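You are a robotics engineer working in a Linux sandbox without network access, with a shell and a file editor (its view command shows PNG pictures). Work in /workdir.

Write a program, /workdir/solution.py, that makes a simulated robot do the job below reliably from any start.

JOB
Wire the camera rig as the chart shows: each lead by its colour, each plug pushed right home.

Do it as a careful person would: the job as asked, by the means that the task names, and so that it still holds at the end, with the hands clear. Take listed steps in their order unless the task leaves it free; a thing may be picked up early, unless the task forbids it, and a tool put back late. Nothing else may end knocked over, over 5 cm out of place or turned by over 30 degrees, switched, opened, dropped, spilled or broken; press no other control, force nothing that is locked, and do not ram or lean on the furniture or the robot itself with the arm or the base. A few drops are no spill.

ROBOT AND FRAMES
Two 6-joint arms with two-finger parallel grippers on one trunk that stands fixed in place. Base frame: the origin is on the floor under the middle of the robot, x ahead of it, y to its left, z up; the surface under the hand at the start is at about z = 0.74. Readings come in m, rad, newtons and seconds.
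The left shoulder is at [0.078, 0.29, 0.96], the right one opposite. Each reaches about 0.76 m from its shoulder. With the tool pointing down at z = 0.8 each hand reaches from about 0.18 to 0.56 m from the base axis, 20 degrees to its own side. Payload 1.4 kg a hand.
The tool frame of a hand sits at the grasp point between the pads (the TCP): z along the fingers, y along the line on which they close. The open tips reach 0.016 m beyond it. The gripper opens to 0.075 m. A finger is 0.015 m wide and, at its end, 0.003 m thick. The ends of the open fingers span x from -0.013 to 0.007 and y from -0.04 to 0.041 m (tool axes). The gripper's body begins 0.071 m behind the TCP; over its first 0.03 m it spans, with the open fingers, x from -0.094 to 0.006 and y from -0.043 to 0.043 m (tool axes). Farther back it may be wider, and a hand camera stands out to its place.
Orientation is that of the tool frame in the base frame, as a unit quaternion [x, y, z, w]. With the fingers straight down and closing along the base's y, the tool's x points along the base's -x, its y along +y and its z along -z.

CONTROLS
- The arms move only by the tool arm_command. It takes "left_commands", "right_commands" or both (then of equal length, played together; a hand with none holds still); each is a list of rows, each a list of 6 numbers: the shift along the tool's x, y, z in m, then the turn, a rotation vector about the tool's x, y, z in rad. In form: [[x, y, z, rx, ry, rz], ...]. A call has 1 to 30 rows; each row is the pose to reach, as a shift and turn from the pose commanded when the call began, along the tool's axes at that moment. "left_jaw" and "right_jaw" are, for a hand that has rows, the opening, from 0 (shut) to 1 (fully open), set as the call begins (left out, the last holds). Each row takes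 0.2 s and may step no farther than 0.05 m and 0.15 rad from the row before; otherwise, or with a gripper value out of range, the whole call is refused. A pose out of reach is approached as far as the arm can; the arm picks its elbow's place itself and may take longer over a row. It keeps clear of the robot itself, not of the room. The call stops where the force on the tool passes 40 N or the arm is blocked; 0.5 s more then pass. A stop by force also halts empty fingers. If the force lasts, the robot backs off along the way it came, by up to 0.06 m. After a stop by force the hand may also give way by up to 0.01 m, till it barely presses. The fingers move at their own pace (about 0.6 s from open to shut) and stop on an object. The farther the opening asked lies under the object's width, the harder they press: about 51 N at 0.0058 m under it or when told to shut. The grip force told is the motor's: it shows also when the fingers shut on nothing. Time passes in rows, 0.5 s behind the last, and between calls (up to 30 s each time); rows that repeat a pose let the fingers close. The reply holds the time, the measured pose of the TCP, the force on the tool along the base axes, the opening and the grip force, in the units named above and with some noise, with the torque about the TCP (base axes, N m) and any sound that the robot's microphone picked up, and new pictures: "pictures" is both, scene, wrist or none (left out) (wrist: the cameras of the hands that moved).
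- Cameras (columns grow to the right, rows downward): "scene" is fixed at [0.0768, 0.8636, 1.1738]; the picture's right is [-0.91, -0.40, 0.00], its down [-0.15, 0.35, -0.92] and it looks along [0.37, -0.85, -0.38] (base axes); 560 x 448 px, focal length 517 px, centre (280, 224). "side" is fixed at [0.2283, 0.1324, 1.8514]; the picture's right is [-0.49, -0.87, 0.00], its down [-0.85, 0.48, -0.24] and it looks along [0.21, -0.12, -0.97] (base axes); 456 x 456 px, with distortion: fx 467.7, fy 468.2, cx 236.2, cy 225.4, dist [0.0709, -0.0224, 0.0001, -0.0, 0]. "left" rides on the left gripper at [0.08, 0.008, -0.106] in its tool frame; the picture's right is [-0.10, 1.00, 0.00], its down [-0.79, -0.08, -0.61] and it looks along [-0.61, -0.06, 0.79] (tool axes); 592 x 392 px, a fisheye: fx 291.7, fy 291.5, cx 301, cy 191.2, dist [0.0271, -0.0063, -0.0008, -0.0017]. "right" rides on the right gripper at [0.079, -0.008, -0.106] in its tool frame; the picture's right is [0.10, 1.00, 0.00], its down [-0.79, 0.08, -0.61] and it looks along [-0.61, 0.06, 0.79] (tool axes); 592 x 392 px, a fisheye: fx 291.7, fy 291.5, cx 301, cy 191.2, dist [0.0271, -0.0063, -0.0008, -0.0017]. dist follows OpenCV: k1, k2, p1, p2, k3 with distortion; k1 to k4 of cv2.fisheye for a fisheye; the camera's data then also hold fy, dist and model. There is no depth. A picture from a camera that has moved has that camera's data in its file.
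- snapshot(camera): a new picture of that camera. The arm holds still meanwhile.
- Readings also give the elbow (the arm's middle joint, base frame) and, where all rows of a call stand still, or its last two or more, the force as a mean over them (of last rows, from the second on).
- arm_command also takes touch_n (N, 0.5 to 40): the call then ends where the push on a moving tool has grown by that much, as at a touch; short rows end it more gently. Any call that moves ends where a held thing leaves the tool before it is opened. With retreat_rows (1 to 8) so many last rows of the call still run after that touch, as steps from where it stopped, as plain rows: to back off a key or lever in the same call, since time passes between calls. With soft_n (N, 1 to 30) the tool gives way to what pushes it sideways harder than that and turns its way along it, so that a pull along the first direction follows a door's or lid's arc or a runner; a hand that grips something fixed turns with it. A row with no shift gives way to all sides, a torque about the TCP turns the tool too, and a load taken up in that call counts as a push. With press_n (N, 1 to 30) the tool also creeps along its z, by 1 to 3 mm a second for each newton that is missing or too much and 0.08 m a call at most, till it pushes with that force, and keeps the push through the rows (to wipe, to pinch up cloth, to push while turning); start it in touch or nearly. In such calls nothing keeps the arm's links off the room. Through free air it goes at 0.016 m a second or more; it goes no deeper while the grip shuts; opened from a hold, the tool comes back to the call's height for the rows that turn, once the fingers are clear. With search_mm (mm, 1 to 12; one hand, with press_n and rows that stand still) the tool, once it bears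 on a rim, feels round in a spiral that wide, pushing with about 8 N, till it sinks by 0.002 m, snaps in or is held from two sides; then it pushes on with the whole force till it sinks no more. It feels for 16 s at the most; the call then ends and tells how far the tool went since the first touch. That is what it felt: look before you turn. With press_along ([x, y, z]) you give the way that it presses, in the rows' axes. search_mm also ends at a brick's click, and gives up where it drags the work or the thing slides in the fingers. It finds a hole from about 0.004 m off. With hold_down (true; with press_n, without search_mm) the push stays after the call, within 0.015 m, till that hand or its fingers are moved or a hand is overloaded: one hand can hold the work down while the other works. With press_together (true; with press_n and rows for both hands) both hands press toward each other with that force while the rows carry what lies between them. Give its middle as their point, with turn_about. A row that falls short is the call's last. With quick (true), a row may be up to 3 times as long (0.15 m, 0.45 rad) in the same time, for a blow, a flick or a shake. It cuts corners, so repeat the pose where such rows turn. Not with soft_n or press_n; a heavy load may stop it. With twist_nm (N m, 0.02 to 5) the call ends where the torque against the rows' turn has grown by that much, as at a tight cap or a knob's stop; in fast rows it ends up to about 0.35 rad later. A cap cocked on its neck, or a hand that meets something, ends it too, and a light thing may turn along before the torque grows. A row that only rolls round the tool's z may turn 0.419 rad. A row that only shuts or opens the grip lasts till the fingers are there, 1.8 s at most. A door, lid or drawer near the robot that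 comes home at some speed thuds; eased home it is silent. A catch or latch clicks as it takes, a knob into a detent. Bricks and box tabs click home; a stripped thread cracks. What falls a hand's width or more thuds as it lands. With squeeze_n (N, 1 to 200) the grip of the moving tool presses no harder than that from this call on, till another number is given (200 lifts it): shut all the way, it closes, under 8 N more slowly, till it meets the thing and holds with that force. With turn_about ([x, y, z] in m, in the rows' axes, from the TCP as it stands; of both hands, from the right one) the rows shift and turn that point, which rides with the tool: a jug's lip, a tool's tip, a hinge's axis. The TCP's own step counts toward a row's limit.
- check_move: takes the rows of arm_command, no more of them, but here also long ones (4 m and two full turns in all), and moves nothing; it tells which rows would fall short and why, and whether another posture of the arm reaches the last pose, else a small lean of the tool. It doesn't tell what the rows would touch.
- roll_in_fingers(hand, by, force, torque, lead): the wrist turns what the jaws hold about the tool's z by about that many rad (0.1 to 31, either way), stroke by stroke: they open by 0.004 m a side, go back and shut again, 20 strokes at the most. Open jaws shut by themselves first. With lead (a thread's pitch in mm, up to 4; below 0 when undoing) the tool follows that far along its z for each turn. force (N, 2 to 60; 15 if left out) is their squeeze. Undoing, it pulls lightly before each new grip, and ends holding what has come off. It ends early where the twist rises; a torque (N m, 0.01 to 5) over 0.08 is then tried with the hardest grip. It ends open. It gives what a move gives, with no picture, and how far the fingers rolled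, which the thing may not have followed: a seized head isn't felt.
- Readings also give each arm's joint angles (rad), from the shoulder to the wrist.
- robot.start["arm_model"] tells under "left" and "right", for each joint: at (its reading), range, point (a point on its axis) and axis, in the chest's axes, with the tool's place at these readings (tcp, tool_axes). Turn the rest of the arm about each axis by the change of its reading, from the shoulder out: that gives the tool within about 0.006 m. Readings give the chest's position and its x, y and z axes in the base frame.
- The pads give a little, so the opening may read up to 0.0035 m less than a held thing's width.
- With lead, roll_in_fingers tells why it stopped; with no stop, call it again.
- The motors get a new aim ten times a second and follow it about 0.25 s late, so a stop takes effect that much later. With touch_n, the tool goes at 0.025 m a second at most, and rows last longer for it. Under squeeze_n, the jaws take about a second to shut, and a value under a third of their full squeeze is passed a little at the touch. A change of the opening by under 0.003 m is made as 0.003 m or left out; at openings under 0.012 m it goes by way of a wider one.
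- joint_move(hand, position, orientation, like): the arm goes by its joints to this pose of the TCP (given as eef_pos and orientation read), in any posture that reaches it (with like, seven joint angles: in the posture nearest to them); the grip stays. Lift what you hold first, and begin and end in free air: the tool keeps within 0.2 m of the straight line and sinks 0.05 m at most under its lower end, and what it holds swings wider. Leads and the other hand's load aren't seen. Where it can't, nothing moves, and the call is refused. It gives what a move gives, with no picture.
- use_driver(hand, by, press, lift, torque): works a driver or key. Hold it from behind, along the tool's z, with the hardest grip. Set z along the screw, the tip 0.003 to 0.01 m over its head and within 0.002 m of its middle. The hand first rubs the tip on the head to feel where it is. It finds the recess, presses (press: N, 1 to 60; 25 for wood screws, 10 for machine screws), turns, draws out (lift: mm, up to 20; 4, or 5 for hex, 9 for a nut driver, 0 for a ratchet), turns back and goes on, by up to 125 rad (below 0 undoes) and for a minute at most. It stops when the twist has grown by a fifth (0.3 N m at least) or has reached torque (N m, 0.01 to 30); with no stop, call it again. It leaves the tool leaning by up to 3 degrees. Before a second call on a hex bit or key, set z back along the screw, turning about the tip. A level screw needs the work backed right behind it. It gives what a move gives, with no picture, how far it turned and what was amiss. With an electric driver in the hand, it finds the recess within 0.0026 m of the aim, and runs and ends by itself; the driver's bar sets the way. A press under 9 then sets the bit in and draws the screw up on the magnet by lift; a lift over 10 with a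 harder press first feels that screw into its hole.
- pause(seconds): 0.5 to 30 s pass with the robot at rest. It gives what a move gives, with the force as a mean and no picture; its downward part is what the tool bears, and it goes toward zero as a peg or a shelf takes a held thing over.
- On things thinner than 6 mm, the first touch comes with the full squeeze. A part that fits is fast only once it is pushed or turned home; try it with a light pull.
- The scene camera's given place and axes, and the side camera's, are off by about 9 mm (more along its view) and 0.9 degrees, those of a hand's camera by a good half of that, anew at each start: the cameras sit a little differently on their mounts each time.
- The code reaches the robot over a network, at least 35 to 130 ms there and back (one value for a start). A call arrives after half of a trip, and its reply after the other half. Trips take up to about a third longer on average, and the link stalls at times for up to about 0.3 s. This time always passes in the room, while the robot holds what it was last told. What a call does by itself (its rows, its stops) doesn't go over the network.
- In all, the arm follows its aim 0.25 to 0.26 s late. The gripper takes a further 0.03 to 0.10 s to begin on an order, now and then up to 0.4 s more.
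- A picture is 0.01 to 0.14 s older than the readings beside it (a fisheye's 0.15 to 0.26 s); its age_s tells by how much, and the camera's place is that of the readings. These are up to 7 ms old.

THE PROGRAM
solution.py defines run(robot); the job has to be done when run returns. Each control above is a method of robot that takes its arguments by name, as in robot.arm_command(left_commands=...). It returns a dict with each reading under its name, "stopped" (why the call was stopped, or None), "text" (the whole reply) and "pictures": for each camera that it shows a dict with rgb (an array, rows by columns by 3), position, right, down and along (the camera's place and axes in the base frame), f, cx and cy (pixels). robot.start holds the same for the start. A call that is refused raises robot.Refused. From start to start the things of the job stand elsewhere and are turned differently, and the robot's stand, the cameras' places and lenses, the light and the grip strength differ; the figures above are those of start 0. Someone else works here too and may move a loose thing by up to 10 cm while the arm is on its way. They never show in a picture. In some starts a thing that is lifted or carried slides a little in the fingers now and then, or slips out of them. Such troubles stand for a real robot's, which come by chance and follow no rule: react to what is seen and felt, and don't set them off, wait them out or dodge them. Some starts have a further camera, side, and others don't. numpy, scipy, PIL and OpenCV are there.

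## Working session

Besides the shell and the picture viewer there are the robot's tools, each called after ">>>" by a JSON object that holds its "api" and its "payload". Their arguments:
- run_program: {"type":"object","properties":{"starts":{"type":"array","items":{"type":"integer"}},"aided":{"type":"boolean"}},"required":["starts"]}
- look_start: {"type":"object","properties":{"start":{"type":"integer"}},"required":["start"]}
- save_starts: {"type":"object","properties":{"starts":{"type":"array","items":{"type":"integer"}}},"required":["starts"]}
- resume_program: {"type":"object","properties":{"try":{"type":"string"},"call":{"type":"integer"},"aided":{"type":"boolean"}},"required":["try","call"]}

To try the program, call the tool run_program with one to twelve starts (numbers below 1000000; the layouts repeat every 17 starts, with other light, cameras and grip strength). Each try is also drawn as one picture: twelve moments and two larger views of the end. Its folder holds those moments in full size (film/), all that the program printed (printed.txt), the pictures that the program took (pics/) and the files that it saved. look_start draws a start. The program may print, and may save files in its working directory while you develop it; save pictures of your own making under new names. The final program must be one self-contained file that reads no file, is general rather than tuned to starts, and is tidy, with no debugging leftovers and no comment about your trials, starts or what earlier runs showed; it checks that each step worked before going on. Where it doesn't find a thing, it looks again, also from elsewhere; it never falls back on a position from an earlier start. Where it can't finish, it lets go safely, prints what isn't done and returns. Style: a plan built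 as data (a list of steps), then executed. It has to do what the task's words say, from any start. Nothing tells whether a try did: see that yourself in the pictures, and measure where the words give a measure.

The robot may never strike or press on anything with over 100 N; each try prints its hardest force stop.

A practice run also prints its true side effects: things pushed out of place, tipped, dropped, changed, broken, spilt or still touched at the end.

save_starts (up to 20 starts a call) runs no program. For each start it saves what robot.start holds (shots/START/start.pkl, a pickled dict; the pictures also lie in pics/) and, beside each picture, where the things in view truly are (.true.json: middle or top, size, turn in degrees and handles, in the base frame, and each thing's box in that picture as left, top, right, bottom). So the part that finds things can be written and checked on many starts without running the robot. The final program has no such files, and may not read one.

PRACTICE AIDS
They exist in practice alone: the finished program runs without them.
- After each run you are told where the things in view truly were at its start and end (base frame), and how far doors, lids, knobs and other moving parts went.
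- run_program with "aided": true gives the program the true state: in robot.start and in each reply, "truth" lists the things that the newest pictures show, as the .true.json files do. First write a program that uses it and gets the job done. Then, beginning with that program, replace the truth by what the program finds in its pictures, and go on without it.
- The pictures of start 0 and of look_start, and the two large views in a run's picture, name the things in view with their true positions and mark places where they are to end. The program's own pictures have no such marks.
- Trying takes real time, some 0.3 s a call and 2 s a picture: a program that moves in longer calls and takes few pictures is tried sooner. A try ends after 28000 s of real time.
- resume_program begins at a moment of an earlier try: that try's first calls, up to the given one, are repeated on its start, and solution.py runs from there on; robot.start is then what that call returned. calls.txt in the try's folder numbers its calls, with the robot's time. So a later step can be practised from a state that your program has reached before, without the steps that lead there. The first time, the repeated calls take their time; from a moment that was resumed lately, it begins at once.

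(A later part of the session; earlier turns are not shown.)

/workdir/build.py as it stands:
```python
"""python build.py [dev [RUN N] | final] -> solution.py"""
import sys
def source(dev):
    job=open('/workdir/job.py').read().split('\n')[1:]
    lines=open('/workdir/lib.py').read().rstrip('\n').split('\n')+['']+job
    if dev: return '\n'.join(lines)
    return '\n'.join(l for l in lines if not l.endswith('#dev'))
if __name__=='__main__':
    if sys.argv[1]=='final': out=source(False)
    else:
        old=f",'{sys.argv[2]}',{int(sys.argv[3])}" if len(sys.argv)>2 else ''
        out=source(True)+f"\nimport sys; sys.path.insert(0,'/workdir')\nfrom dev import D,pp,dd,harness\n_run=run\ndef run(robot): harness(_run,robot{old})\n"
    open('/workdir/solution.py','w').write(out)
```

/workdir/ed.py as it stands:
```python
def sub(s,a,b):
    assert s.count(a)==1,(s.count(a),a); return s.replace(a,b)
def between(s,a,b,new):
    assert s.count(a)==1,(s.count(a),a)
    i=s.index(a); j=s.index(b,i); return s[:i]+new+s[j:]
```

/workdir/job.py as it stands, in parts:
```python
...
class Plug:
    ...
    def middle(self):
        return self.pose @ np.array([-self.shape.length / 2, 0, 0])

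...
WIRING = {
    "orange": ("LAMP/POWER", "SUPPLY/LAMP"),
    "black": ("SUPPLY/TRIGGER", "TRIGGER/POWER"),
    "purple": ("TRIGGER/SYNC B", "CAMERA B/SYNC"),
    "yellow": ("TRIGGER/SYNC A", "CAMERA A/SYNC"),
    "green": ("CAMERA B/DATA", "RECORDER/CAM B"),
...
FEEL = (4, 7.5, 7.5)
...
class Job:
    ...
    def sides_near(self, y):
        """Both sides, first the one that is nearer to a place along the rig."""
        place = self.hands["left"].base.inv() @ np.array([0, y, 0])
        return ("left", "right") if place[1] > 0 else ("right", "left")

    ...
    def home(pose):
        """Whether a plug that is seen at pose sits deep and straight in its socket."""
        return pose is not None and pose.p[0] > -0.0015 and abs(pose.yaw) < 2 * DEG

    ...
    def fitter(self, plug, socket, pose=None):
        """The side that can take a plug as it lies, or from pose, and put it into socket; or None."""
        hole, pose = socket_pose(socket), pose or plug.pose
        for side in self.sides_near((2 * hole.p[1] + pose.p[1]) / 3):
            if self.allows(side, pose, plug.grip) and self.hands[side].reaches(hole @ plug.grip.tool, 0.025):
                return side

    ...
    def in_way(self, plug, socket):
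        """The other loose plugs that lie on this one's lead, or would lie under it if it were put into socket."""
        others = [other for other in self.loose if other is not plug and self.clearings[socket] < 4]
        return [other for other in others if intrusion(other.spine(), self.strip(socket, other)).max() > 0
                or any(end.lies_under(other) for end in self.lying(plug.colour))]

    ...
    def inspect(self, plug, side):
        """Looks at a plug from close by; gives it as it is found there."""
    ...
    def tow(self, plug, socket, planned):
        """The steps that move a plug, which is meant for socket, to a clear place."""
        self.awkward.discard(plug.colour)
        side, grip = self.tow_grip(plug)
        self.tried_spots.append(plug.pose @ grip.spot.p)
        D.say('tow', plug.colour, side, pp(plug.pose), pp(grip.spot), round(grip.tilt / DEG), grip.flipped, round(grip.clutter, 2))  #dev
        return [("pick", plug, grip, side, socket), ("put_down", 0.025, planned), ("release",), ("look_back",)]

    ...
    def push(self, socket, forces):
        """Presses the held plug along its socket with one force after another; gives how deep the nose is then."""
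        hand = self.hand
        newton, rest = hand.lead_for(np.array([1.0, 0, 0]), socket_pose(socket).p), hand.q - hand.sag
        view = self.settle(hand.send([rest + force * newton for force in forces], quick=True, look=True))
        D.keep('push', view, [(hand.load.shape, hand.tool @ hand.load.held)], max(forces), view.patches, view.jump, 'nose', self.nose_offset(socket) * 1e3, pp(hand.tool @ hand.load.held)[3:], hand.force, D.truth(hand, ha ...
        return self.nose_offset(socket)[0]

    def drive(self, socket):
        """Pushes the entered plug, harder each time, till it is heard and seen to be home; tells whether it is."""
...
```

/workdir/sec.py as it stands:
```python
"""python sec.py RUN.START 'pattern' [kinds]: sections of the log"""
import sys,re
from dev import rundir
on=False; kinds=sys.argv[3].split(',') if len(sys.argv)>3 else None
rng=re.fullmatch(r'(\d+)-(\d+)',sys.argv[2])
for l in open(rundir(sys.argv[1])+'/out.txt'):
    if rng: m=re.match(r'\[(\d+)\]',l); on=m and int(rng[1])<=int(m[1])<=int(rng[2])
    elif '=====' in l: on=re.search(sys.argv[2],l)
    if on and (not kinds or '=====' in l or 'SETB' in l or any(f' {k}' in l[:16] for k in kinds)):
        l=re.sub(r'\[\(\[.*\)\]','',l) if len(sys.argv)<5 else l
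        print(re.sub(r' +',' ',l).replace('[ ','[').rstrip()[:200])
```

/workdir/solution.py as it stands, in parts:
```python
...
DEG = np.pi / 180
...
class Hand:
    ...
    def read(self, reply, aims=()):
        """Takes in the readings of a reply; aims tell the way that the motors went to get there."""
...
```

```bash
cd /workdir; sed -n 430,850p job.py
```

```text
        goal = tool_pose((x, y, z), 0, tilt * DEG)
        if self.hands[side].reaches(goal):
            self.use(side)
            self.note(self.look(*self.route(goal), jaw=jaw))

    # ---- steps: wiring

    def wire(self):
        """Chooses the next piece of work, till all plugs are in or nothing is left to try."""
        if any([hand.heard("pop") for hand in self.hands.values()]) and self.checks < 8:
            return [("check_all",), ("wire",)]
        if self.stale and self.loose:
            return [("glance",), ("wire",)]
        lost = [colour for colour in WIRING if len(self.lying(colour)) < self.missing(colour)]
        for colour in lost:
            if not self.searches[colour]:
                return [("search", colour), ("wire",)]
        for (most_tries, most_searches), (colour, sockets) in itertools.product(((7, 2), (12, 4)), WIRING.items()):
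            choices = [(plug, socket) for socket in sockets for plug in self.lying(colour)
                       if socket not in self.seated and self.tries[socket] < most_tries]
            if choices:
                return [("approach", *min(choices, key=lambda choice: self.cost(*choice))), ("wire",)]
            if colour in lost and self.searches[colour] < most_searches:
                return [("search", colour), ("wire",)]
        if not self.checked and self.checks < 8:
            return [("check_all",), ("wire",)]

    def glance(self):
        """Looks over the part of the table where the work goes on, since one lead drags others along."""
        self.stale = False
        y = np.mean([plug.middle[1] for plug in next(filter(None, map(self.lying, WIRING)))]) + 0.03
        sides = [side for side in self.sides_near(y) if self.hands[side].reaches(tool_pose((LOOKOUTS[0][0], y, LOOKOUTS[0][1])))]
        if sides:
            self.look_out(y, LOOKOUTS[0], self.hand.side if self.hand and self.hand.side in sides else sides[0])

    def search(self, colour):
        """Looks from one place after another till the plugs of a colour are accounted for."""
        self.searches[colour] += 1
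        D.say('===== search', colour)  #dev
        middle = np.mean([socket_pose(socket).p[1] for socket in WIRING[colour]]) + 0.03 * (self.searches[colour] - 1)
        for lookout, step in itertools.product(LOOKOUTS, (0, 1, -1, 2, -2)):
            self.look_out(middle + 0.08 * step, lookout, self.sides_near(middle + 0.03 * step)[0])
            if len(self.lying(colour)) == self.missing(colour):
                return
        return [("check_all",)]

    def outlook(self, plug, side):
        """Makes ready the hand, if possible of that side, that can look at a plug from close by; gives its pose."""
        x, y = np.clip(plug.middle[0] - 0.015, -0.2, -0.065), np.clip(plug.middle[1], -0.5, 0.5)
        for ahead, side, tilt, share in itertools.product((0, 0.04), (side, *self.hands), (12, 25, 0, -12), (1, 0.5, 0)):
            goal = tool_pose((min(x + ahead, -0.065), y, CLEAR_Z), share * np.clip(plug.pose.yaw, -0.9, 0.9), tilt * DEG)
            if self.hands[side].reaches(goal):
                self.use(side)
                return goal
        self.loose.remove(plug)
        raise Setback("the plug is out of reach")

    def inspect(self, plug, side):
        """Looks at a plug from close by; gives it as it is found there."""
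        for _ in range(3):
            view = self.look(*self.route(self.outlook(plug, side)), jaw=0.06)
            shifts = {other: np.linalg.norm(other.middle - plug.middle)
                      for other in self.note(view) if other.colour == plug.colour}
            nearest = min(shifts, key=shifts.get, default=None)
            unseen = plug in self.loose
            if unseen:
                self.loose.remove(plug)
            if nearest and shifts[nearest] < 0.025:
                return nearest
            plug = Plug(plug.colour, plug.shape, plug.pose, 0.0, Ground(view))
            if unseen and len(plug.trail) > 3:
                self.loose.append(plug)
                self.awkward.add(plug.colour)
                return plug
            if not nearest:
                break
            plug = nearest
        raise Setback("the plug is not where it was")

    def approach(self, plug, socket):
        """Plans the work on one plug: room for its cord first, then into its socket, or else to a handier place."""
        self.checked = False
        D.say('=====', plug.colour, socket, pp(plug.pose), 'try', self.tries[socket] + 1)  #dev
        for other in self.in_way(plug, socket):
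            self.clearings[socket] += 1
            other = self.inspect(other, self.sides_near(other.middle[1])[0])
            empty = [end for end in WIRING[other.colour] if end not in self.seated and end != socket]
            return self.tow(other, empty[0], {socket}) if other in self.in_way(plug, socket) else []
        self.tries[socket] += 1
        plug = self.inspect(plug, self.fitter(plug, socket) or self.sides_near(plug.middle[1])[0])
        side = self.fitter(plug, socket)
        untidy = (plug.grip.clutter > 0.3 or plug.covered > 0.1) and self.tries[socket] % 3 != 0
        if self.in_way(plug, socket):
            return []
        if not side or untidy or plug.shape.on_edge or plug.colour in self.awkward:
            return self.tow(plug, socket, set())
        return [("pick", plug, plug.grip, side, socket), ("carry", socket), ("insert", socket), ("release",),
                ("confirm", socket)]

    def tow(self, plug, socket, planned):
        """The steps that move a plug, which is meant for socket, to a clear place."""
        self.awkward.discard(plug.colour)
        side, grip = self.tow_grip(plug)
        self.tried_spots.append(plug.pose @ grip.spot.p)
        D.say('tow', plug.colour, side, pp(plug.pose), pp(grip.spot), round(grip.tilt / DEG), grip.flipped, round(grip.clutter, 2))  #dev
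        return [("pick", plug, grip, side, socket), ("put_down", 0.025, planned), ("release",), ("look_back",)]

    def pick(self, plug, grip, side, socket):
        """Lowers the fingers round a plug or its cord till they touch the table, and shuts them."""
        hand, shape, pose, exact = self.use(side), plug.shape, plug.pose, grip is plug.grip
        room, lead = (grip.jaw - grip.width) / 2, np.zeros(3)

        def sight(view, pose, depth):
            spread = spread_about(pose, view, (depth, 0.004, 0.01, 0.01, 0.1))
            seen, agreeing = shape.seek(view, plug.mix, pose, spread)
            D.keep('pick', view, [(shape, seen)], view.patches, view.jump, 'plug', pp(seen), round(agreeing, 2), 'off', dd(hand.tool.minus(seen @ grip.tool)), hand.force)  #dev
            if agreeing < 0.4 and exact:
                self.awkward.add(plug.colour)
                raise Setback("the plug is not under the hand")
            pose = flat_pose(seen.p, seen.yaw) if agreeing > 0.4 and grip.on_body else pose
            miss = hand.tool.minus(pose @ grip.tool)
            return pose, (pose @ grip.spot).R.T @ miss[:3], miss[5]

        for _ in range(4):
            aside = self.sidestep(pose, grip, socket_pose(socket).p[1])
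            parting = aside is not None and aside.any()
            goal = pose @ grip.tool.shifted(z=shape.height + 0.002 if parting else 0.022)
            if parting: D.say('parting', aside * 1e3)  #dev
            view = self.look(*(self.route(goal.shifted(*aside)) + [goal] if parting else self.route(goal)), jaw=grip.jaw)
            pose, miss, turn = sight(view, pose, 0.004)
            if abs(miss[1]) < 0.004 and abs(miss[0]) < 0.01 and abs(turn) < 5 * DEG:
                break
        for attempt in range(4):
            goal = (pose @ grip.tool).shifted(*lead)
            view = self.look(goal.shifted(z=0.012), goal.shifted(z=-0.004), slow=1, press=np.zeros(6))
            lead = lead - 0.6 * np.clip(hand.tool.p - (pose @ grip.tool).p, -0.006, 0.006) * (1, 1, 0)
            pose, miss, turn = sight(view, pose, 0.004)
            if miss[2] > 0.009 and hand.force[2] > 5 and (attempt or abs(miss[1]) < room):
                break
            if miss[2] < 0.003:
                pose, miss, turn = sight(view, slide(pose, view, 2, miss[2]), 0.0002)
            if miss[2] < (0.003 if exact else 0.006) and abs(miss[1]) < room and -0.005 < miss[0] < 0.003 and abs(turn) < 6 * DEG:
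                break
            lead[2] -= 0.002 * (miss[2] > 0.003 and hand.force[2] < 4)
        if miss[2] > (0.003 if exact else 0.007) or abs(miss[1]) > room + 0.002 or abs(miss[0]) > 0.006:
            self.awkward.add(plug.colour)
            raise Setback("the fingers do not get down beside the plug")
        view = self.settle(hand.send([hand.aim] * 6, jaw=0.0, look=True))
        D.say('width', hand.width, hand.reply[hand.side + '_grasp_force'])  #dev
        widths = [posture.width for posture in self.postures[plug.colour]] if grip.on_body else [grip.width]
        if not min(widths) - 0.004 < hand.width < max(widths) + (0.0005 if exact else 0.004):
            self.awkward.add(plug.colour)
            raise Setback("the grip is not on the plug alone")
        plug.held, plug.taken, plug.socket, hand.load = hand.tool.inv() @ pose, grip, socket, plug
        plug.on_edge = len(widths) > 1 and hand.width < min(widths) + 0.001
        self.loose.remove(plug)
        if exact and plug.on_edge:
            raise Setback("the plug lies on its edge")
        if exact:
            self.measure_grip(view, slide(pose, view, 2, hand.tool.minus(pose @ grip.tool)[2]))

    def measure_grip(self, view, pose):
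        """Finds how a plug that was just taken, and still lies on the table, sits in the fingers."""
        tool, plug = self.hand.tool, self.hand.load
        expected = tool @ pinched(tool.inv() @ pose)
        pose, agreeing = plug.shape.seek(view, plug.mix, expected, spread_in_hand(expected, view, (0.2, 2, 0.5, 0.6, 0.5, 1)))
        rear, _ = plug.shape.behind(-plug.shape.length).fit(
            view, BRIGHT, pose, spread_in_hand(pose, view, (0.2, 1, 0.3, 0.3, 0.3, 0.3)), (3, 2, 1.5))
        plug.held, plug.rear = tool.inv() @ pose, pose.inv() @ rear
        D.keep('held', view, [(plug.shape, pose)], view.patches, dd(pose.minus(expected)), round(agreeing, 2), round(_, 2), 'nominal', pp(plug.grip.tool @ plug.held))  #dev
        if agreeing < 0.45:
            raise Setback("the plug is not to be made out in the fingers")

    def way_to(self, goal):
        """Waypoints that draw the held plug from under whatever lies over it, and take it over goal no higher than need be."""
        hand, plug, cords = self.hand, self.hand.load, self.hanging()
        pose = hand.tool @ plug.held

        def top_near(pose):
            return cords[gaps(cords, plug.spine(pose)) < 0.02, 2].max(initial=Ground.LEVEL)

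        outline = pose @ np.vstack(plug.shape.parts)
        overhead = any(self.clearance(outline * (1, 1, 0) + (0, 0, z)) < 0.008 for z in (-0.004, 0.004))
        back = min((-0.056 if overhead else -0.02) - outline[:, 0].max(), 0)
        snared = pose.p[2] < -0.02 and (plug.covered > 0.02 or top_near(pose) > Ground.LEVEL)
        draws = [(min(-by * pose.R[0, 0], back), -by * pose.R[1, 0], 0.004) for by in (0.03 * snared, 0.015 * snared, 0)]
        pose = pose.shifted(*next((draw for draw in draws if hand.reaches(hand.tool.shifted(*draw))), draws[-1]))
        span = goal.minus(pose)
        way = [pose.nudged(span * share) for share in np.linspace(0, 1, 2 + int(np.linalg.norm(span[:3]) / 0.014))]
        heights = np.array([max(step.p[2], top_near(step) + LIFT) if plug.taken.on_body else pose.p[2] for step in way])
        heights = np.minimum(np.maximum.accumulate(heights), np.maximum.accumulate(heights[::-1])[::-1])
        D.say('way', pp(pose)[:3], 'snared' * int(snared), 'top', round(heights.max() * 1e3))  #dev
        return [step @ plug.held.inv() for step in [pose] + [step.shifted(z=z - step.p[2]) for step, z in zip(way, heights)]]

    def tool_for(self, socket, depth, aside):
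        """The tool's pose at which the held plug's nose is so deep in a socket, and so far off its middle."""
        plug = self.hand.load
        return socket_pose(socket).shifted(depth - plug.shape.nose, *aside) @ plug.held.inv()

    def nose_offset(self, socket):
        plug = self.hand.load
        return self.hand.tool @ plug.held @ np.array([plug.shape.nose, 0, 0]) - socket_pose(socket).p

    def land(self, socket, waypoints, depth, aim, press=None):
        """Brings the nose straight to a point before a socket, and learns by how much to lead it next time."""
        plug = self.hand.load
        run_in = [self.tool_for(socket, depth - back, aim + plug.lead) for back in (0.004, 0)]
        view = self.hand.land(*waypoints, *run_in, press=press)
        if self.hand.stopped:
            raise Setback("the arm met something")
        lag = self.nose_offset(socket)[1:] - aim  #dev
        plug.lead = np.clip(plug.lead - 0.75 * (self.nose_offset(socket)[1:] - aim), -0.005, 0.005)
        self.check_grip(self.settle(view))
        D.say('land', aim * 1e3, 'lag', lag * 1e3, 'lead', plug.lead * 1e3, 'nose', self.nose_offset(socket) * 1e3, self.hand.force)  #dev
        return view

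    def carry(self, socket):
        """Brings the held plug before its socket."""
        before = self.tool_for(socket, -0.02, (0, 0))
        self.land(socket, self.way_to(before @ self.hand.load.held) + [before], -0.008, MM * np.array(AIMS[0]))

    def check_grip(self, view):
        """Looks whether the plug has slid in the fingers, and follows it if it has."""
        hand, plug = self.hand, self.hand.load
        if hand.width < plug.shape.width - 0.005:
            raise Setback("the plug slipped out")
        expected, nose = hand.tool @ plug.held, np.array([plug.shape.nose, 0, 0])
        if plug.colour == "white":
            # Only its rear shows against the pale devices: enough to notice a slip, but not to follow it.
            rear, spread = plug.shape.behind(-plug.shape.length), spread_in_hand(expected, view, (0.2, 2, 0.3, 0.3, 0.3, 0.3))
            pose, agreeing = rear.fit(view, BRIGHT, expected @ plug.rear, spread)
            shift = np.linalg.norm(pose.p - (expected @ plug.rear).p)
            D.keep('grip', view, [(rear, pose)], view.patches, view.jump, 'rear', round(shift * 1e3, 1), round(agreeing, 2), hand.width, D.truth(hand, plug.colour))  #dev
            if agreeing < 0.3 or shift > 0.0014:
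                raise Setback("the plug has shifted in the fingers")
            return
        spread = spread_in_hand(expected, view, (0.2, 1, 0.3, 0.5, 1.5, 0.7))
        pose, agreeing = plug.shape.fit(view, plug.mix, expected, spread, (3, 2, 1.5, 1.5))
        narrow = agreeing  #dev
        if agreeing < 0.75:
            spread, pivot = spread_in_hand(expected, view, (0.3, 4, 0.3, 0.5, 8, 0.7)), Pose((-HOLD_AT, 0, 0))
            starts = [expected @ pivot @ Pose((0, 0, z * MM), rotation((0, pitch * DEG, 0))) @ pivot.inv()
                      for z in (-5, -2.5, 0, 2.5, 5) for pitch in (-12, -6, 0, 6, 12)]
            fits = [plug.shape.fit(view, plug.mix, expected, spread, (4, 3, 2, 1.5), start) for start in starts]
            pose, agreeing = max([(pose, agreeing + 0.1)] + fits, key=lambda fit: fit[1])
        D.keep('grip', view, [(plug.shape, pose)], view.patches, view.jump, 'change', dd(pose.minus(expected)), round(narrow, 2), round(agreeing, 2), hand.width, D.truth(hand, plug.colour))  #dev
        if np.linalg.norm(pose @ nose - expected @ nose) > 0.0004:
            plug.held = hand.tool.inv() @ pose
        off = (plug.held @ plug.grip.tool).minus(Pose())
        if agreeing < 0.5 or np.linalg.norm(off[:3]) > 0.011 or np.linalg.norm(off[3:]) > 10 * DEG:
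            raise Setback("the plug has shifted in the fingers")

    def push(self, socket, forces):
        """Presses the held plug along its socket with one force after another; gives how deep the nose is then."""
        hand = self.hand
        newton, rest = hand.lead_for(np.array([1.0, 0, 0]), socket_pose(socket).p), hand.q - hand.sag
        view = self.settle(hand.send([rest + force * newton for force in forces], quick=True, look=True))
        D.keep('push', view, [(hand.load.shape, hand.tool @ hand.load.held)], max(forces), view.patches, view.jump, 'nose', self.nose_offset(socket) * 1e3, pp(hand.tool @ hand.load.held)[3:], hand.force, D.truth(hand, hand.load.colour), hand.sounds, str(hand.stopped)[11:16])  #dev
        return self.nose_offset(socket)[0]

    def drive(self, socket):
        """Pushes the entered plug, harder each time, till it is heard and seen to be home; tells whether it is."""
        hand, snapped = self.hand, False
        for forces in PUSHES:
            short = hand.load.shape.nose - self.push(socket, forces)
            snapped |= hand.heard("snap", "click")
            if snapped and short < 0.002:
                return True
            if short > hand.load.shape.nose - 0.0015:
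                return False
        return short < (0.0035 if snapped else 0.0015)

    def ease(self):
        """Takes the strain off the arm."""
        hand = self.hand
        rest = hand.motors - hand.sag
        hand.send([hand.aim + (rest - hand.aim) * share for share in (0.5, 0.9, 0.9)])

    def insert(self, socket):
        """Sets the nose on the socket, feels whether it enters, and pushes it home."""
        hand, plug, aims = self.hand, self.hand.load, list(MM * np.array(AIMS))
        hand.heard("snap", "click")
        for landing in range(14):
            depth, *aside = self.nose_offset(socket)
            back = [self.tool_for(socket, -0.004, aside)] if depth > -0.003 else []
            view = self.land(socket, back, 0.001, aims[0], hand.lead_for(np.array([2.0, 0, 0]), socket_pose(socket).p))
            plug.held = hand.tool.inv() @ slide(hand.tool @ plug.held, view, 0, -self.nose_offset(socket)[0])
            D.say('    miss', self.nose_offset(socket)[1:] * 1e3 - aims[0] * 1e3)  #dev
            if abs(self.nose_offset(socket)[1:] - aims[0]).max() > 0.001 + 0.0001 * landing:
                continue
            depth = self.push(socket, FEEL)
            if depth > 0.0007 and self.drive(socket):
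                return
            self.ease()
            if depth > 0.0007 or hand.adrift:
                self.look(self.tool_for(socket, -0.03, self.nose_offset(socket)[1:]), slow=1, press=np.zeros(6))
                if self.nose_offset(socket)[0] > 0:
                    return
                hand.resync()
            aims.pop(0)
            if not aims:
                break
        raise Setback("the plug does not go in")

    def release(self):
        """Opens the fingers without strain and lifts them clear; on the way they topple a plug that stands on its edge."""
        hand, plug = self.hand, self.hand.load
        self.ease()
        hand.load, self.stale = None, True
        hand.send([hand.motors - hand.sag] * 3, jaw=hand.width + 0.013)
        if plug.on_edge:
            self.topples += 1
            level = hand.tool.shifted(z=TABLE_Z + 0.0125 - (hand.tool @ FINGER)[:, 2].min())
            hand.move(level, level @ Pose((0, 0.021 if self.topples % 2 else -0.021, 0)), slow=1)
            D.say('topple', (hand.tool @ FINGER)[:, 2].min() * 1e3 - TABLE_Z * 1e3)  #dev
        hand.move(hand.tool.shifted(-0.004, 0, 0.02), hand.tool.shifted(-0.01, 0, CLEAR_Z - hand.tool.p[2]), hold=0)
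        hand.resync()

    def put_down(self, least, planned):
        """Lays the held plug on a clear part of the table."""
        hand, plug = self.hand, self.hand.load
        place = self.free_place(plug, least, planned)
        D.say('put down', pp(place))  #dev
        goal = place @ plug.taken.tool
        hand.move(*self.way_to(place), goal.shifted(z=0.004), goal, slow=1, press=np.zeros(6))
        self.loose.append(Plug(plug.colour, plug.shape, place, 0.0, plug.ground))

    def look_back(self):
        """Looks where the plug that was put down has come to rest."""
        self.note(self.look(*self.route(self.outlook(self.loose[-1], self.hand.side)), jaw=0.06))

    def confirm(self, socket):
        """Looks whether the plug has stayed in its socket."""
        self.seated.add(socket)
        self.proud.discard(socket)
        self.searches[self.wiring[socket]] = 0
        view = self.look(tool_pose((-0.055, socket_pose(socket).p[1], 0.05), 0, 22 * DEG), jaw=0.06)
        if not self.home(self.plug_in(view, socket)):
            return [("check", [socket])]
        self.note(view)

    def check_all(self):
        self.checks, self.checked = self.checks + 1, True
        sockets = list(SOCKETS)[::1 if self.hand and self.hand.side == "left" else -1]
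        return [("check", sockets[a:b]) for a, b in ((0, 3), (3, 7), (7, 11), (11, 14))]

    def check(self, sockets):
        """Looks at some neighbouring sockets from above, and again at any whose plug does not seem home."""
        ys = {socket: socket_pose(socket).p[1] for socket in sockets}
        found = {}
        for shift in (None, -0.03, 0.04):
            doubtful = [socket for socket in sockets if not self.home(found.get(socket))]
            doubtful = [socket for socket in doubtful if shift is None or socket in self.seated or found[socket]]
            if not doubtful:
                break
            y = np.mean([ys[socket] for socket in doubtful]) + (shift or 0)
            self.use(self.sides_near(np.mean(list(ys.values())))[0])
            view = self.look(*self.route(tool_pose((-0.015, y, 0.078), 0, 20 * DEG)), jaw=0.0)
            for socket in doubtful:
                found[socket] = self.plug_in(view, socket) or found.get(socket)
        self.seated = (self.seated - set(sockets)) | {socket for socket in sockets if found[socket]}
        self.proud = (self.proud - set(sockets)) | {socket for socket in sockets
                                                    if found[socket] and not self.home(found[socket])}
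        return [step for socket in sockets if socket in self.proud and self.tries[socket] < 12
                for step in (("press_home", socket, found[socket]), ("release",), ("confirm", socket))]

    def press_home(self, socket, pose):
        """Takes hold of a plug that stands out of its socket and pushes it in."""
        D.say('===== press home', socket, pp(pose))  #dev
        hand, colour = self.use(self.sides_near(pose.p[1])[0]), self.wiring[socket]
        grip, self.checked = Grip(self.shapes[colour]), False
        self.tries[socket] += 2
        straight = socket_pose(socket).shifted(pose.p[0])
        askew = abs((pose @ grip.spot).p[1] - straight.p[1])
        self.look(*self.route((straight @ grip.tool).shifted(z=0.02)), jaw=grip.jaw + 2.5 * askew)
        view = self.look(straight @ grip.tool, slow=1)
        hand.send([hand.aim] * 6, jaw=0.0)
        plug = Plug(colour, self.shapes[colour], straight, 1.0, Ground(view))
        plug.held, plug.taken, plug.socket, hand.load = hand.tool.inv() @ straight, grip, socket, plug
        self.push(socket, FEEL)
        self.drive(socket)

    def recover(self):
        """Lets go of whatever is held, on the table, and lifts the hand."""
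        hand, self.stale = self.hand, True
        if hand and hand.load and hand.width > (0.008 if hand.load.taken.on_body else 0.002):
            with contextlib.suppress(*self.troubles):
                self.ease()
                self.put_down(0.0, set())
            self.release()
        elif hand:
            hand.load = None
            hand.send([hand.motors - hand.sag] * 3, jaw=min(hand.width + 0.01, 0.075))
            hand.move(hand.tool.shifted(z=max(0, CLEAR_Z - hand.tool.p[2])), hold=0)
            hand.resync()


def run(robot):
    job, setbacks = Job(robot), 0
    plan = [("park", "right"),
            ("calibrate", "left"), ("survey", "left"),
            ("calibrate", "right"), ("survey", "right"),
            ("wire",)]
    while plan and setbacks < MOST_SETBACKS:
        action, *arguments = plan.pop(0)
        if action == "wire" and len(robot.log) > D.cap: break  #dev
        try:
            plan[:0] = getattr(job, action)(*arguments) or []
        except job.troubles as setback:
            print(f"{action}: {setback}")
            D.say('SETBACK', action, setback)  #dev
            if not isinstance(setback, Setback): D.say(__import__('traceback').format_exc())  #dev
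            setbacks += 1
            job.recover()
            plan = [] if action == "calibrate" else plan if action == "survey" else [("wire",)]
    for side in sorted(job.hands, key=lambda side: job.hands[side] is not job.hand):
        job.park(side)
    undone = [socket for socket in job.wiring if socket not in job.seated - job.proud]
    print("Not plugged in: " + ", ".join(undone) if undone else "All plugs are in.")
```

```bash
cd /workdir; cp job.py old/job24.py; cp lib.py old/lib24.py; cat ed.py; python sec.py 24.16 'green RECORDER|press home' push,seat,'!!',miss | tail -60; python sec.py 24.16 'white RECORDER' held,push,miss,grip | tail -40
```

```text
def sub(s,a,b):
    assert s.count(a)==1,(s.count(a),a); return s.replace(a,b)
def between(s,a,b,new):
    assert s.count(a)==1,(s.count(a),a)
    i=s.index(a); j=s.index(b,i); return s[:i]+new+s[j:]
[185] ===== green RECORDER/CAM B [-67.2 145.8 -35.9 0.0 0.0 59.8] try 1
[192] miss [0.6 0.4]
[193] push 7.5 29 [-0.9 -0.3 -0.1 0.0 0.2 -0.1] nose [0.8 0.5 1.0] [-0.5 -0.1 -0.1] [-5.2 -0.9 -3.2] [] []
[194] push 30 26 [0.4 0.2 -0.3 0.0 -0.1 0.0] nose [4.4 0.4 0.8] [-0.5 -0.9 -0.2] [-1.7 -0.9 -1.3] [] []
[195] !! arm_command ['stopped in row 5 (left hand): the arm was blocked; the commanded pose is now the measured ']
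[195] push 33 26 [0.2 0.0 -0.2 -0.1 -0.1 0.0] nose [5.7 0.3 0.8] [-0.5 -1.3 -0.6] [-0.1 -1.0 -3.9] [] [] row 5
[196] !! arm_command ['heard: snap', 'stopped in row 5 (left hand): the arm was blocked; the commanded pose is now the measured ']
[196] push 36 25 [0.3 -0.0 0.0 -0.0 -0.1 0.1] nose [8.7 0.4 1.3] [-0.8 -2.3 -0.2] [-0.6 -1.0 -4.1] [] ['snap'] row 5
[201] seat RECORDER/CAM B 17 [0.7 -0.5 -0.7 -1.2 0.0 2.5] 0.91 1.0 [0.7 0.4]
[202] seat RECORDER/CAM B 30 [0.7 -0.6 -0.9 -2.4 -1.3 2.6] 1.0 1.0 [0.7 0.7]
[203] seat RECORDER/CAM B 29 [0.5 0.0 -0.8 1.1 -0.2 3.3] 1.0 1.0 [0.5 0.4]
[204] seat RECORDER/CAM B 27 [-0.1 -0.4 -0.2 -0.6 1.2 2.0] 0.97 1.0 [-0.0 -0.1]
[204] ===== press home RECORDER/CAM B [-0.1 196.1 -0.2 -0.6 1.2 2.0]
[208] push 7.5 32 [-1.4 -0.4 0.1 0.1 0.3 -0.2] nose [7.7 -0.0 0.1] [0.1 -0.1 0.4] [-5.7 1.0 -2.4] [] []
[209] !! arm_command ['stopped in row 5 (left hand): the arm was blocked; the commanded pose is now the measured ']
[209] push 30 26 [1.4 -0.1 -0.5 0.1 -0.4 0.1] nose [7.3 0.0 0.1] [0.2 0.1 0.4] [0.1 -0.3 -3.3] [] [] row 5
[210] !! arm_command ['stopped in row 5 (left hand): the arm was blocked; the commanded pose is now the measured ']
[210] push 33 26 [-0.2 -0.1 -0.5 -0.3 -0.0 0.1] nose [7.5 -0.1 0.1] [-0.1 0.2 0.7] [-0.1 0.2 -5.1] [] [] row 5
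[211] !! arm_command ['stopped in row 5 (left hand): the arm was blocked; the commanded pose is now the measured ']
[211] push 36 26 [1.1 0.1 -0.2 -0.0 -0.4 -0.0] nose [7.2 -0.1 0.2] [-0.1 0.3 0.6] [-2.5 -0.6 -4.3] [] [] row 5
[216] seat RECORDER/CAM B 19 [-1.9 -0.4 -0.1 -0.3 0.5 5.6] 0.74 1.0 [-1.6 -1.9]
[217] seat RECORDER/CAM B 30 [-1.0 -1.1 -0.8 -2.0 -1.8 5.1] 0.89 1.0 [-1.0 -1.2]
[218] seat RECORDER/CAM B 29 [-0.9 -0.5 -0.9 -0.6 -1.6 5.7] 1.0 1.0 [-0.9 -1.0]
[219] seat RECORDER/CAM B 27 [-2.0 -0.7 -0.1 -0.5 1.4 4.7] 0.97 1.0 [-2.0 -2.0]
[219] ===== press home RECORDER/CAM B [-2.0 195.8 -0.1 -0.5 1.4 4.7]
[223] push 7.5 31 [-1.3 -0.0 0.1 -0.0 0.3 -0.2] nose [6.0 -0.7 0.2] [-0.1 -0.1 -0.0] [-8.6 -0.6 -0.8] [] []
[224] !! arm_command ['stopped in row 5 (left hand): the arm was blocked; the commanded pose is now the measured ']
[224] push 30 26 [1.6 -1.4 -0.8 0.1 -0.4 -0.1] nose [8.1 -0.7 0.3] [0.5 -0.3 0.2] [1.2 0.0 -2.7] [] [] row 5
[225] !! arm_command ['stopped in row 5 (left hand): the arm was blocked; the commanded pose is now the measured ']
[225] push 33 26 [0.1 0.7 0.8 -0.1 -0.1 0.1] nose [8.0 -1.0 0.4] [-0.1 -0.8 0.1] [0.4 0.7 -3.2] [] [] row 5
[226] !! arm_command ['stopped in row 5 (left hand): the arm was blocked; the commanded pose is now the measured ']
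[226] push 36 26 [0.1 -0.2 -0.1 -0.0 -0.0 -0.1] nose [8.2 -1.1 0.5] [0.1 -1.0 -0.3] [-0.2 -1.1 -5.7] [] [] row 5
[231] seat RECORDER/CAM B 20 [1.1 -0.1 -0.7 -0.8 -1.8 0.4] 0.97 1.0 [1.1 0.7]
[260] ===== white RECORDER/LAN [-75.8 342.3 -34.8 0.0 0.0 21.0] try 1
[264] held 0 [0.2 -0.1 0.4 0.1 0.0 -0.1] 0.67 0.87 nominal [0.3 -0.2 0.4 0.1 0.1 -0.1]
[265] grip 12 [-0.1 0.0 -0.1 0.1 0.0 0.1] rear 0.1 0.79 0.016 []
[266] grip 16 [-0.6 -0.1 -0.1 0.0 0.1 -0.0] rear 0.2 0.87 0.016 []
[266] miss [0.1 -0.7]
[267] push 7.5 17 [-0.9 -0.0 -0.1 -0.0 0.2 0.0] nose [0.2 0.1 -0.4] [-0.2 0.2 -0.3] [-6.3 -0.1 -2.2] [] []
[269] grip 13 [0.5 0.3 0.1 0.0 -0.1 0.0] rear 0.2 0.89 0.016 []
[269] miss [0.0 -1.9]
[270] grip 13 [0.1 -0.0 -0.2 -0.1 -0.0 -0.0] rear 0.1 0.84 0.016 []
[270] miss [-0.6 -0.3]
[271] push 7.5 17 [-1.0 -0.1 0.0 0.0 0.3 -0.0] nose [0.1 -0.6 0.1] [0.1 0.7 -0.1] [-7.6 0.8 -1.6] [] []
[273] grip 13 [0.6 -0.1 0.2 0.0 -0.2 -0.0] rear 0.2 0.77 0.016 []
[273] miss [-0.4 1.7]
[274] grip 13 [-0.2 0.2 -0.1 0.0 0.0 0.0] rear 0.3 0.85 0.016 []
[274] miss [1.0 1.3]
[275] push 7.5 18 [-0.9 -0.0 0.0 0.0 0.3 0.0] nose [0.0 0.9 0.5] [-0.3 0.2 -0.1] [-5.8 0.6 -0.6] [] []
[277] grip 13 [0.6 0.1 0.3 0.0 -0.2 0.0] rear 0.2 0.57 0.016 []
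[277] miss [-0.4 -0.2]
[278] push 7.5 17 [-1.1 -0.2 0.1 0.0 0.3 -0.0] nose [0.1 -0.4 1.4] [0.0 -0.1 -0.2] [-6.1 -0.0 1.2] [] []
[280] grip 13 [0.5 0.3 -0.2 -0.1 -0.1 0.1] rear 0.3 0.77 0.016 []
[280] miss [-0.1 0.4]
[281] push 7.5 19 [-1.0 0.2 0.0 0.0 0.3 -0.0] nose [0.1 1.2 0.7] [-0.4 0.3 -0.2] [-8.5 -0.5 0.6] [] []
[283] grip 13 [0.8 0.1 0.0 0.0 -0.2 -0.0] rear 0.3 0.85 0.016 []
[283] miss [0.5 -0.3]
[284] push 7.5 16 [-0.7 -0.3 -0.0 -0.0 0.2 -0.1] nose [0.1 -0.8 0.0] [-0.1 0.4 -0.4] [-6.7 0.1 -2.1] [] []
[286] grip 13 [0.4 -0.1 0.1 -0.0 -0.1 0.0] rear 0.2 0.79 0.016 []
[286] miss [0.4 1.8]
[287] grip 13 [-0.1 0.3 -0.1 0.1 0.0 0.0] rear 0.2 0.95 0.016 []
[287] miss [0.3 0.7]
[288] push 7.5 18 [-1.1 -0.3 -0.1 -0.0 0.3 -0.1] nose [1.8 0.1 -1.2] [-0.1 -0.2 -0.3] [-4.8 0.2 -3.3] [] []
[289] push 30 13 [0.7 -0.2 -0.2 -0.0 -0.2 -0.0] nose [10.8 0.0 -0.5] [-0.5 -2.3 -0.3] [-0.2 -0.5 -0.6] [] ['snap']
```

```bash
cd /workdir; cat > e1.py <<'EOF'
from ed import *
s=open('job.py').read()
s=between(s,"        for other in self.in_way(plug, socket):\n            self.clearings","        if not side or untidy",'''        if not self.in_way(plug, socket):
            self.tries[socket] += 1
            plug = self.inspect(plug, self.fitter(plug, socket) or self.sides_near(plug.middle[1])[0])
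        for other in self.in_way(plug, socket):
            self.clearings[socket] += 1
            seen = self.inspect(other, self.sides_near(other.middle[1])[0])
            empty = [end for end in WIRING[other.colour] if end not in self.seated and end != socket]
            return self.tow(seen, empty[0], {socket}) if np.linalg.norm(seen.middle - other.middle) < 0.008 else []
        side = self.fitter(plug, socket)
        untidy = (plug.grip.clutter > 0.3 or plug.covered > 0.1) and self.tries[socket] % 3 != 0
''')
s=sub(s,"abs(pose.yaw) < 2 * DEG","abs(pose.yaw) < 4 * DEG")
s=sub(s,'''    def drive(self, socket):
        """Pushes the entered plug, harder each time, till it is heard and seen to be home; tells whether it is."""
        hand, snapped = self.hand, False
''','''    def drive(self, socket, snapped=False):
        """Pushes the entered plug, harder each time, till it is heard and seen to be home; tells whether it is."""
        hand, slack = self.hand, 0.0008 if snapped else 0.002
''')
s=sub(s,"            if snapped and short < 0.002:","            if snapped and short < slack:")
s=sub(s,'''        self.push(socket, FEEL)
        self.drive(socket)
''','''        self.push(socket, FEEL)
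        self.drive(socket, snapped=True)
''')
open('job.py','w').write(s)
EOF
python e1.py; python build.py dev; python -c "import ast;ast.parse(open('solution.py').read())"
```

```text
(no output)
```

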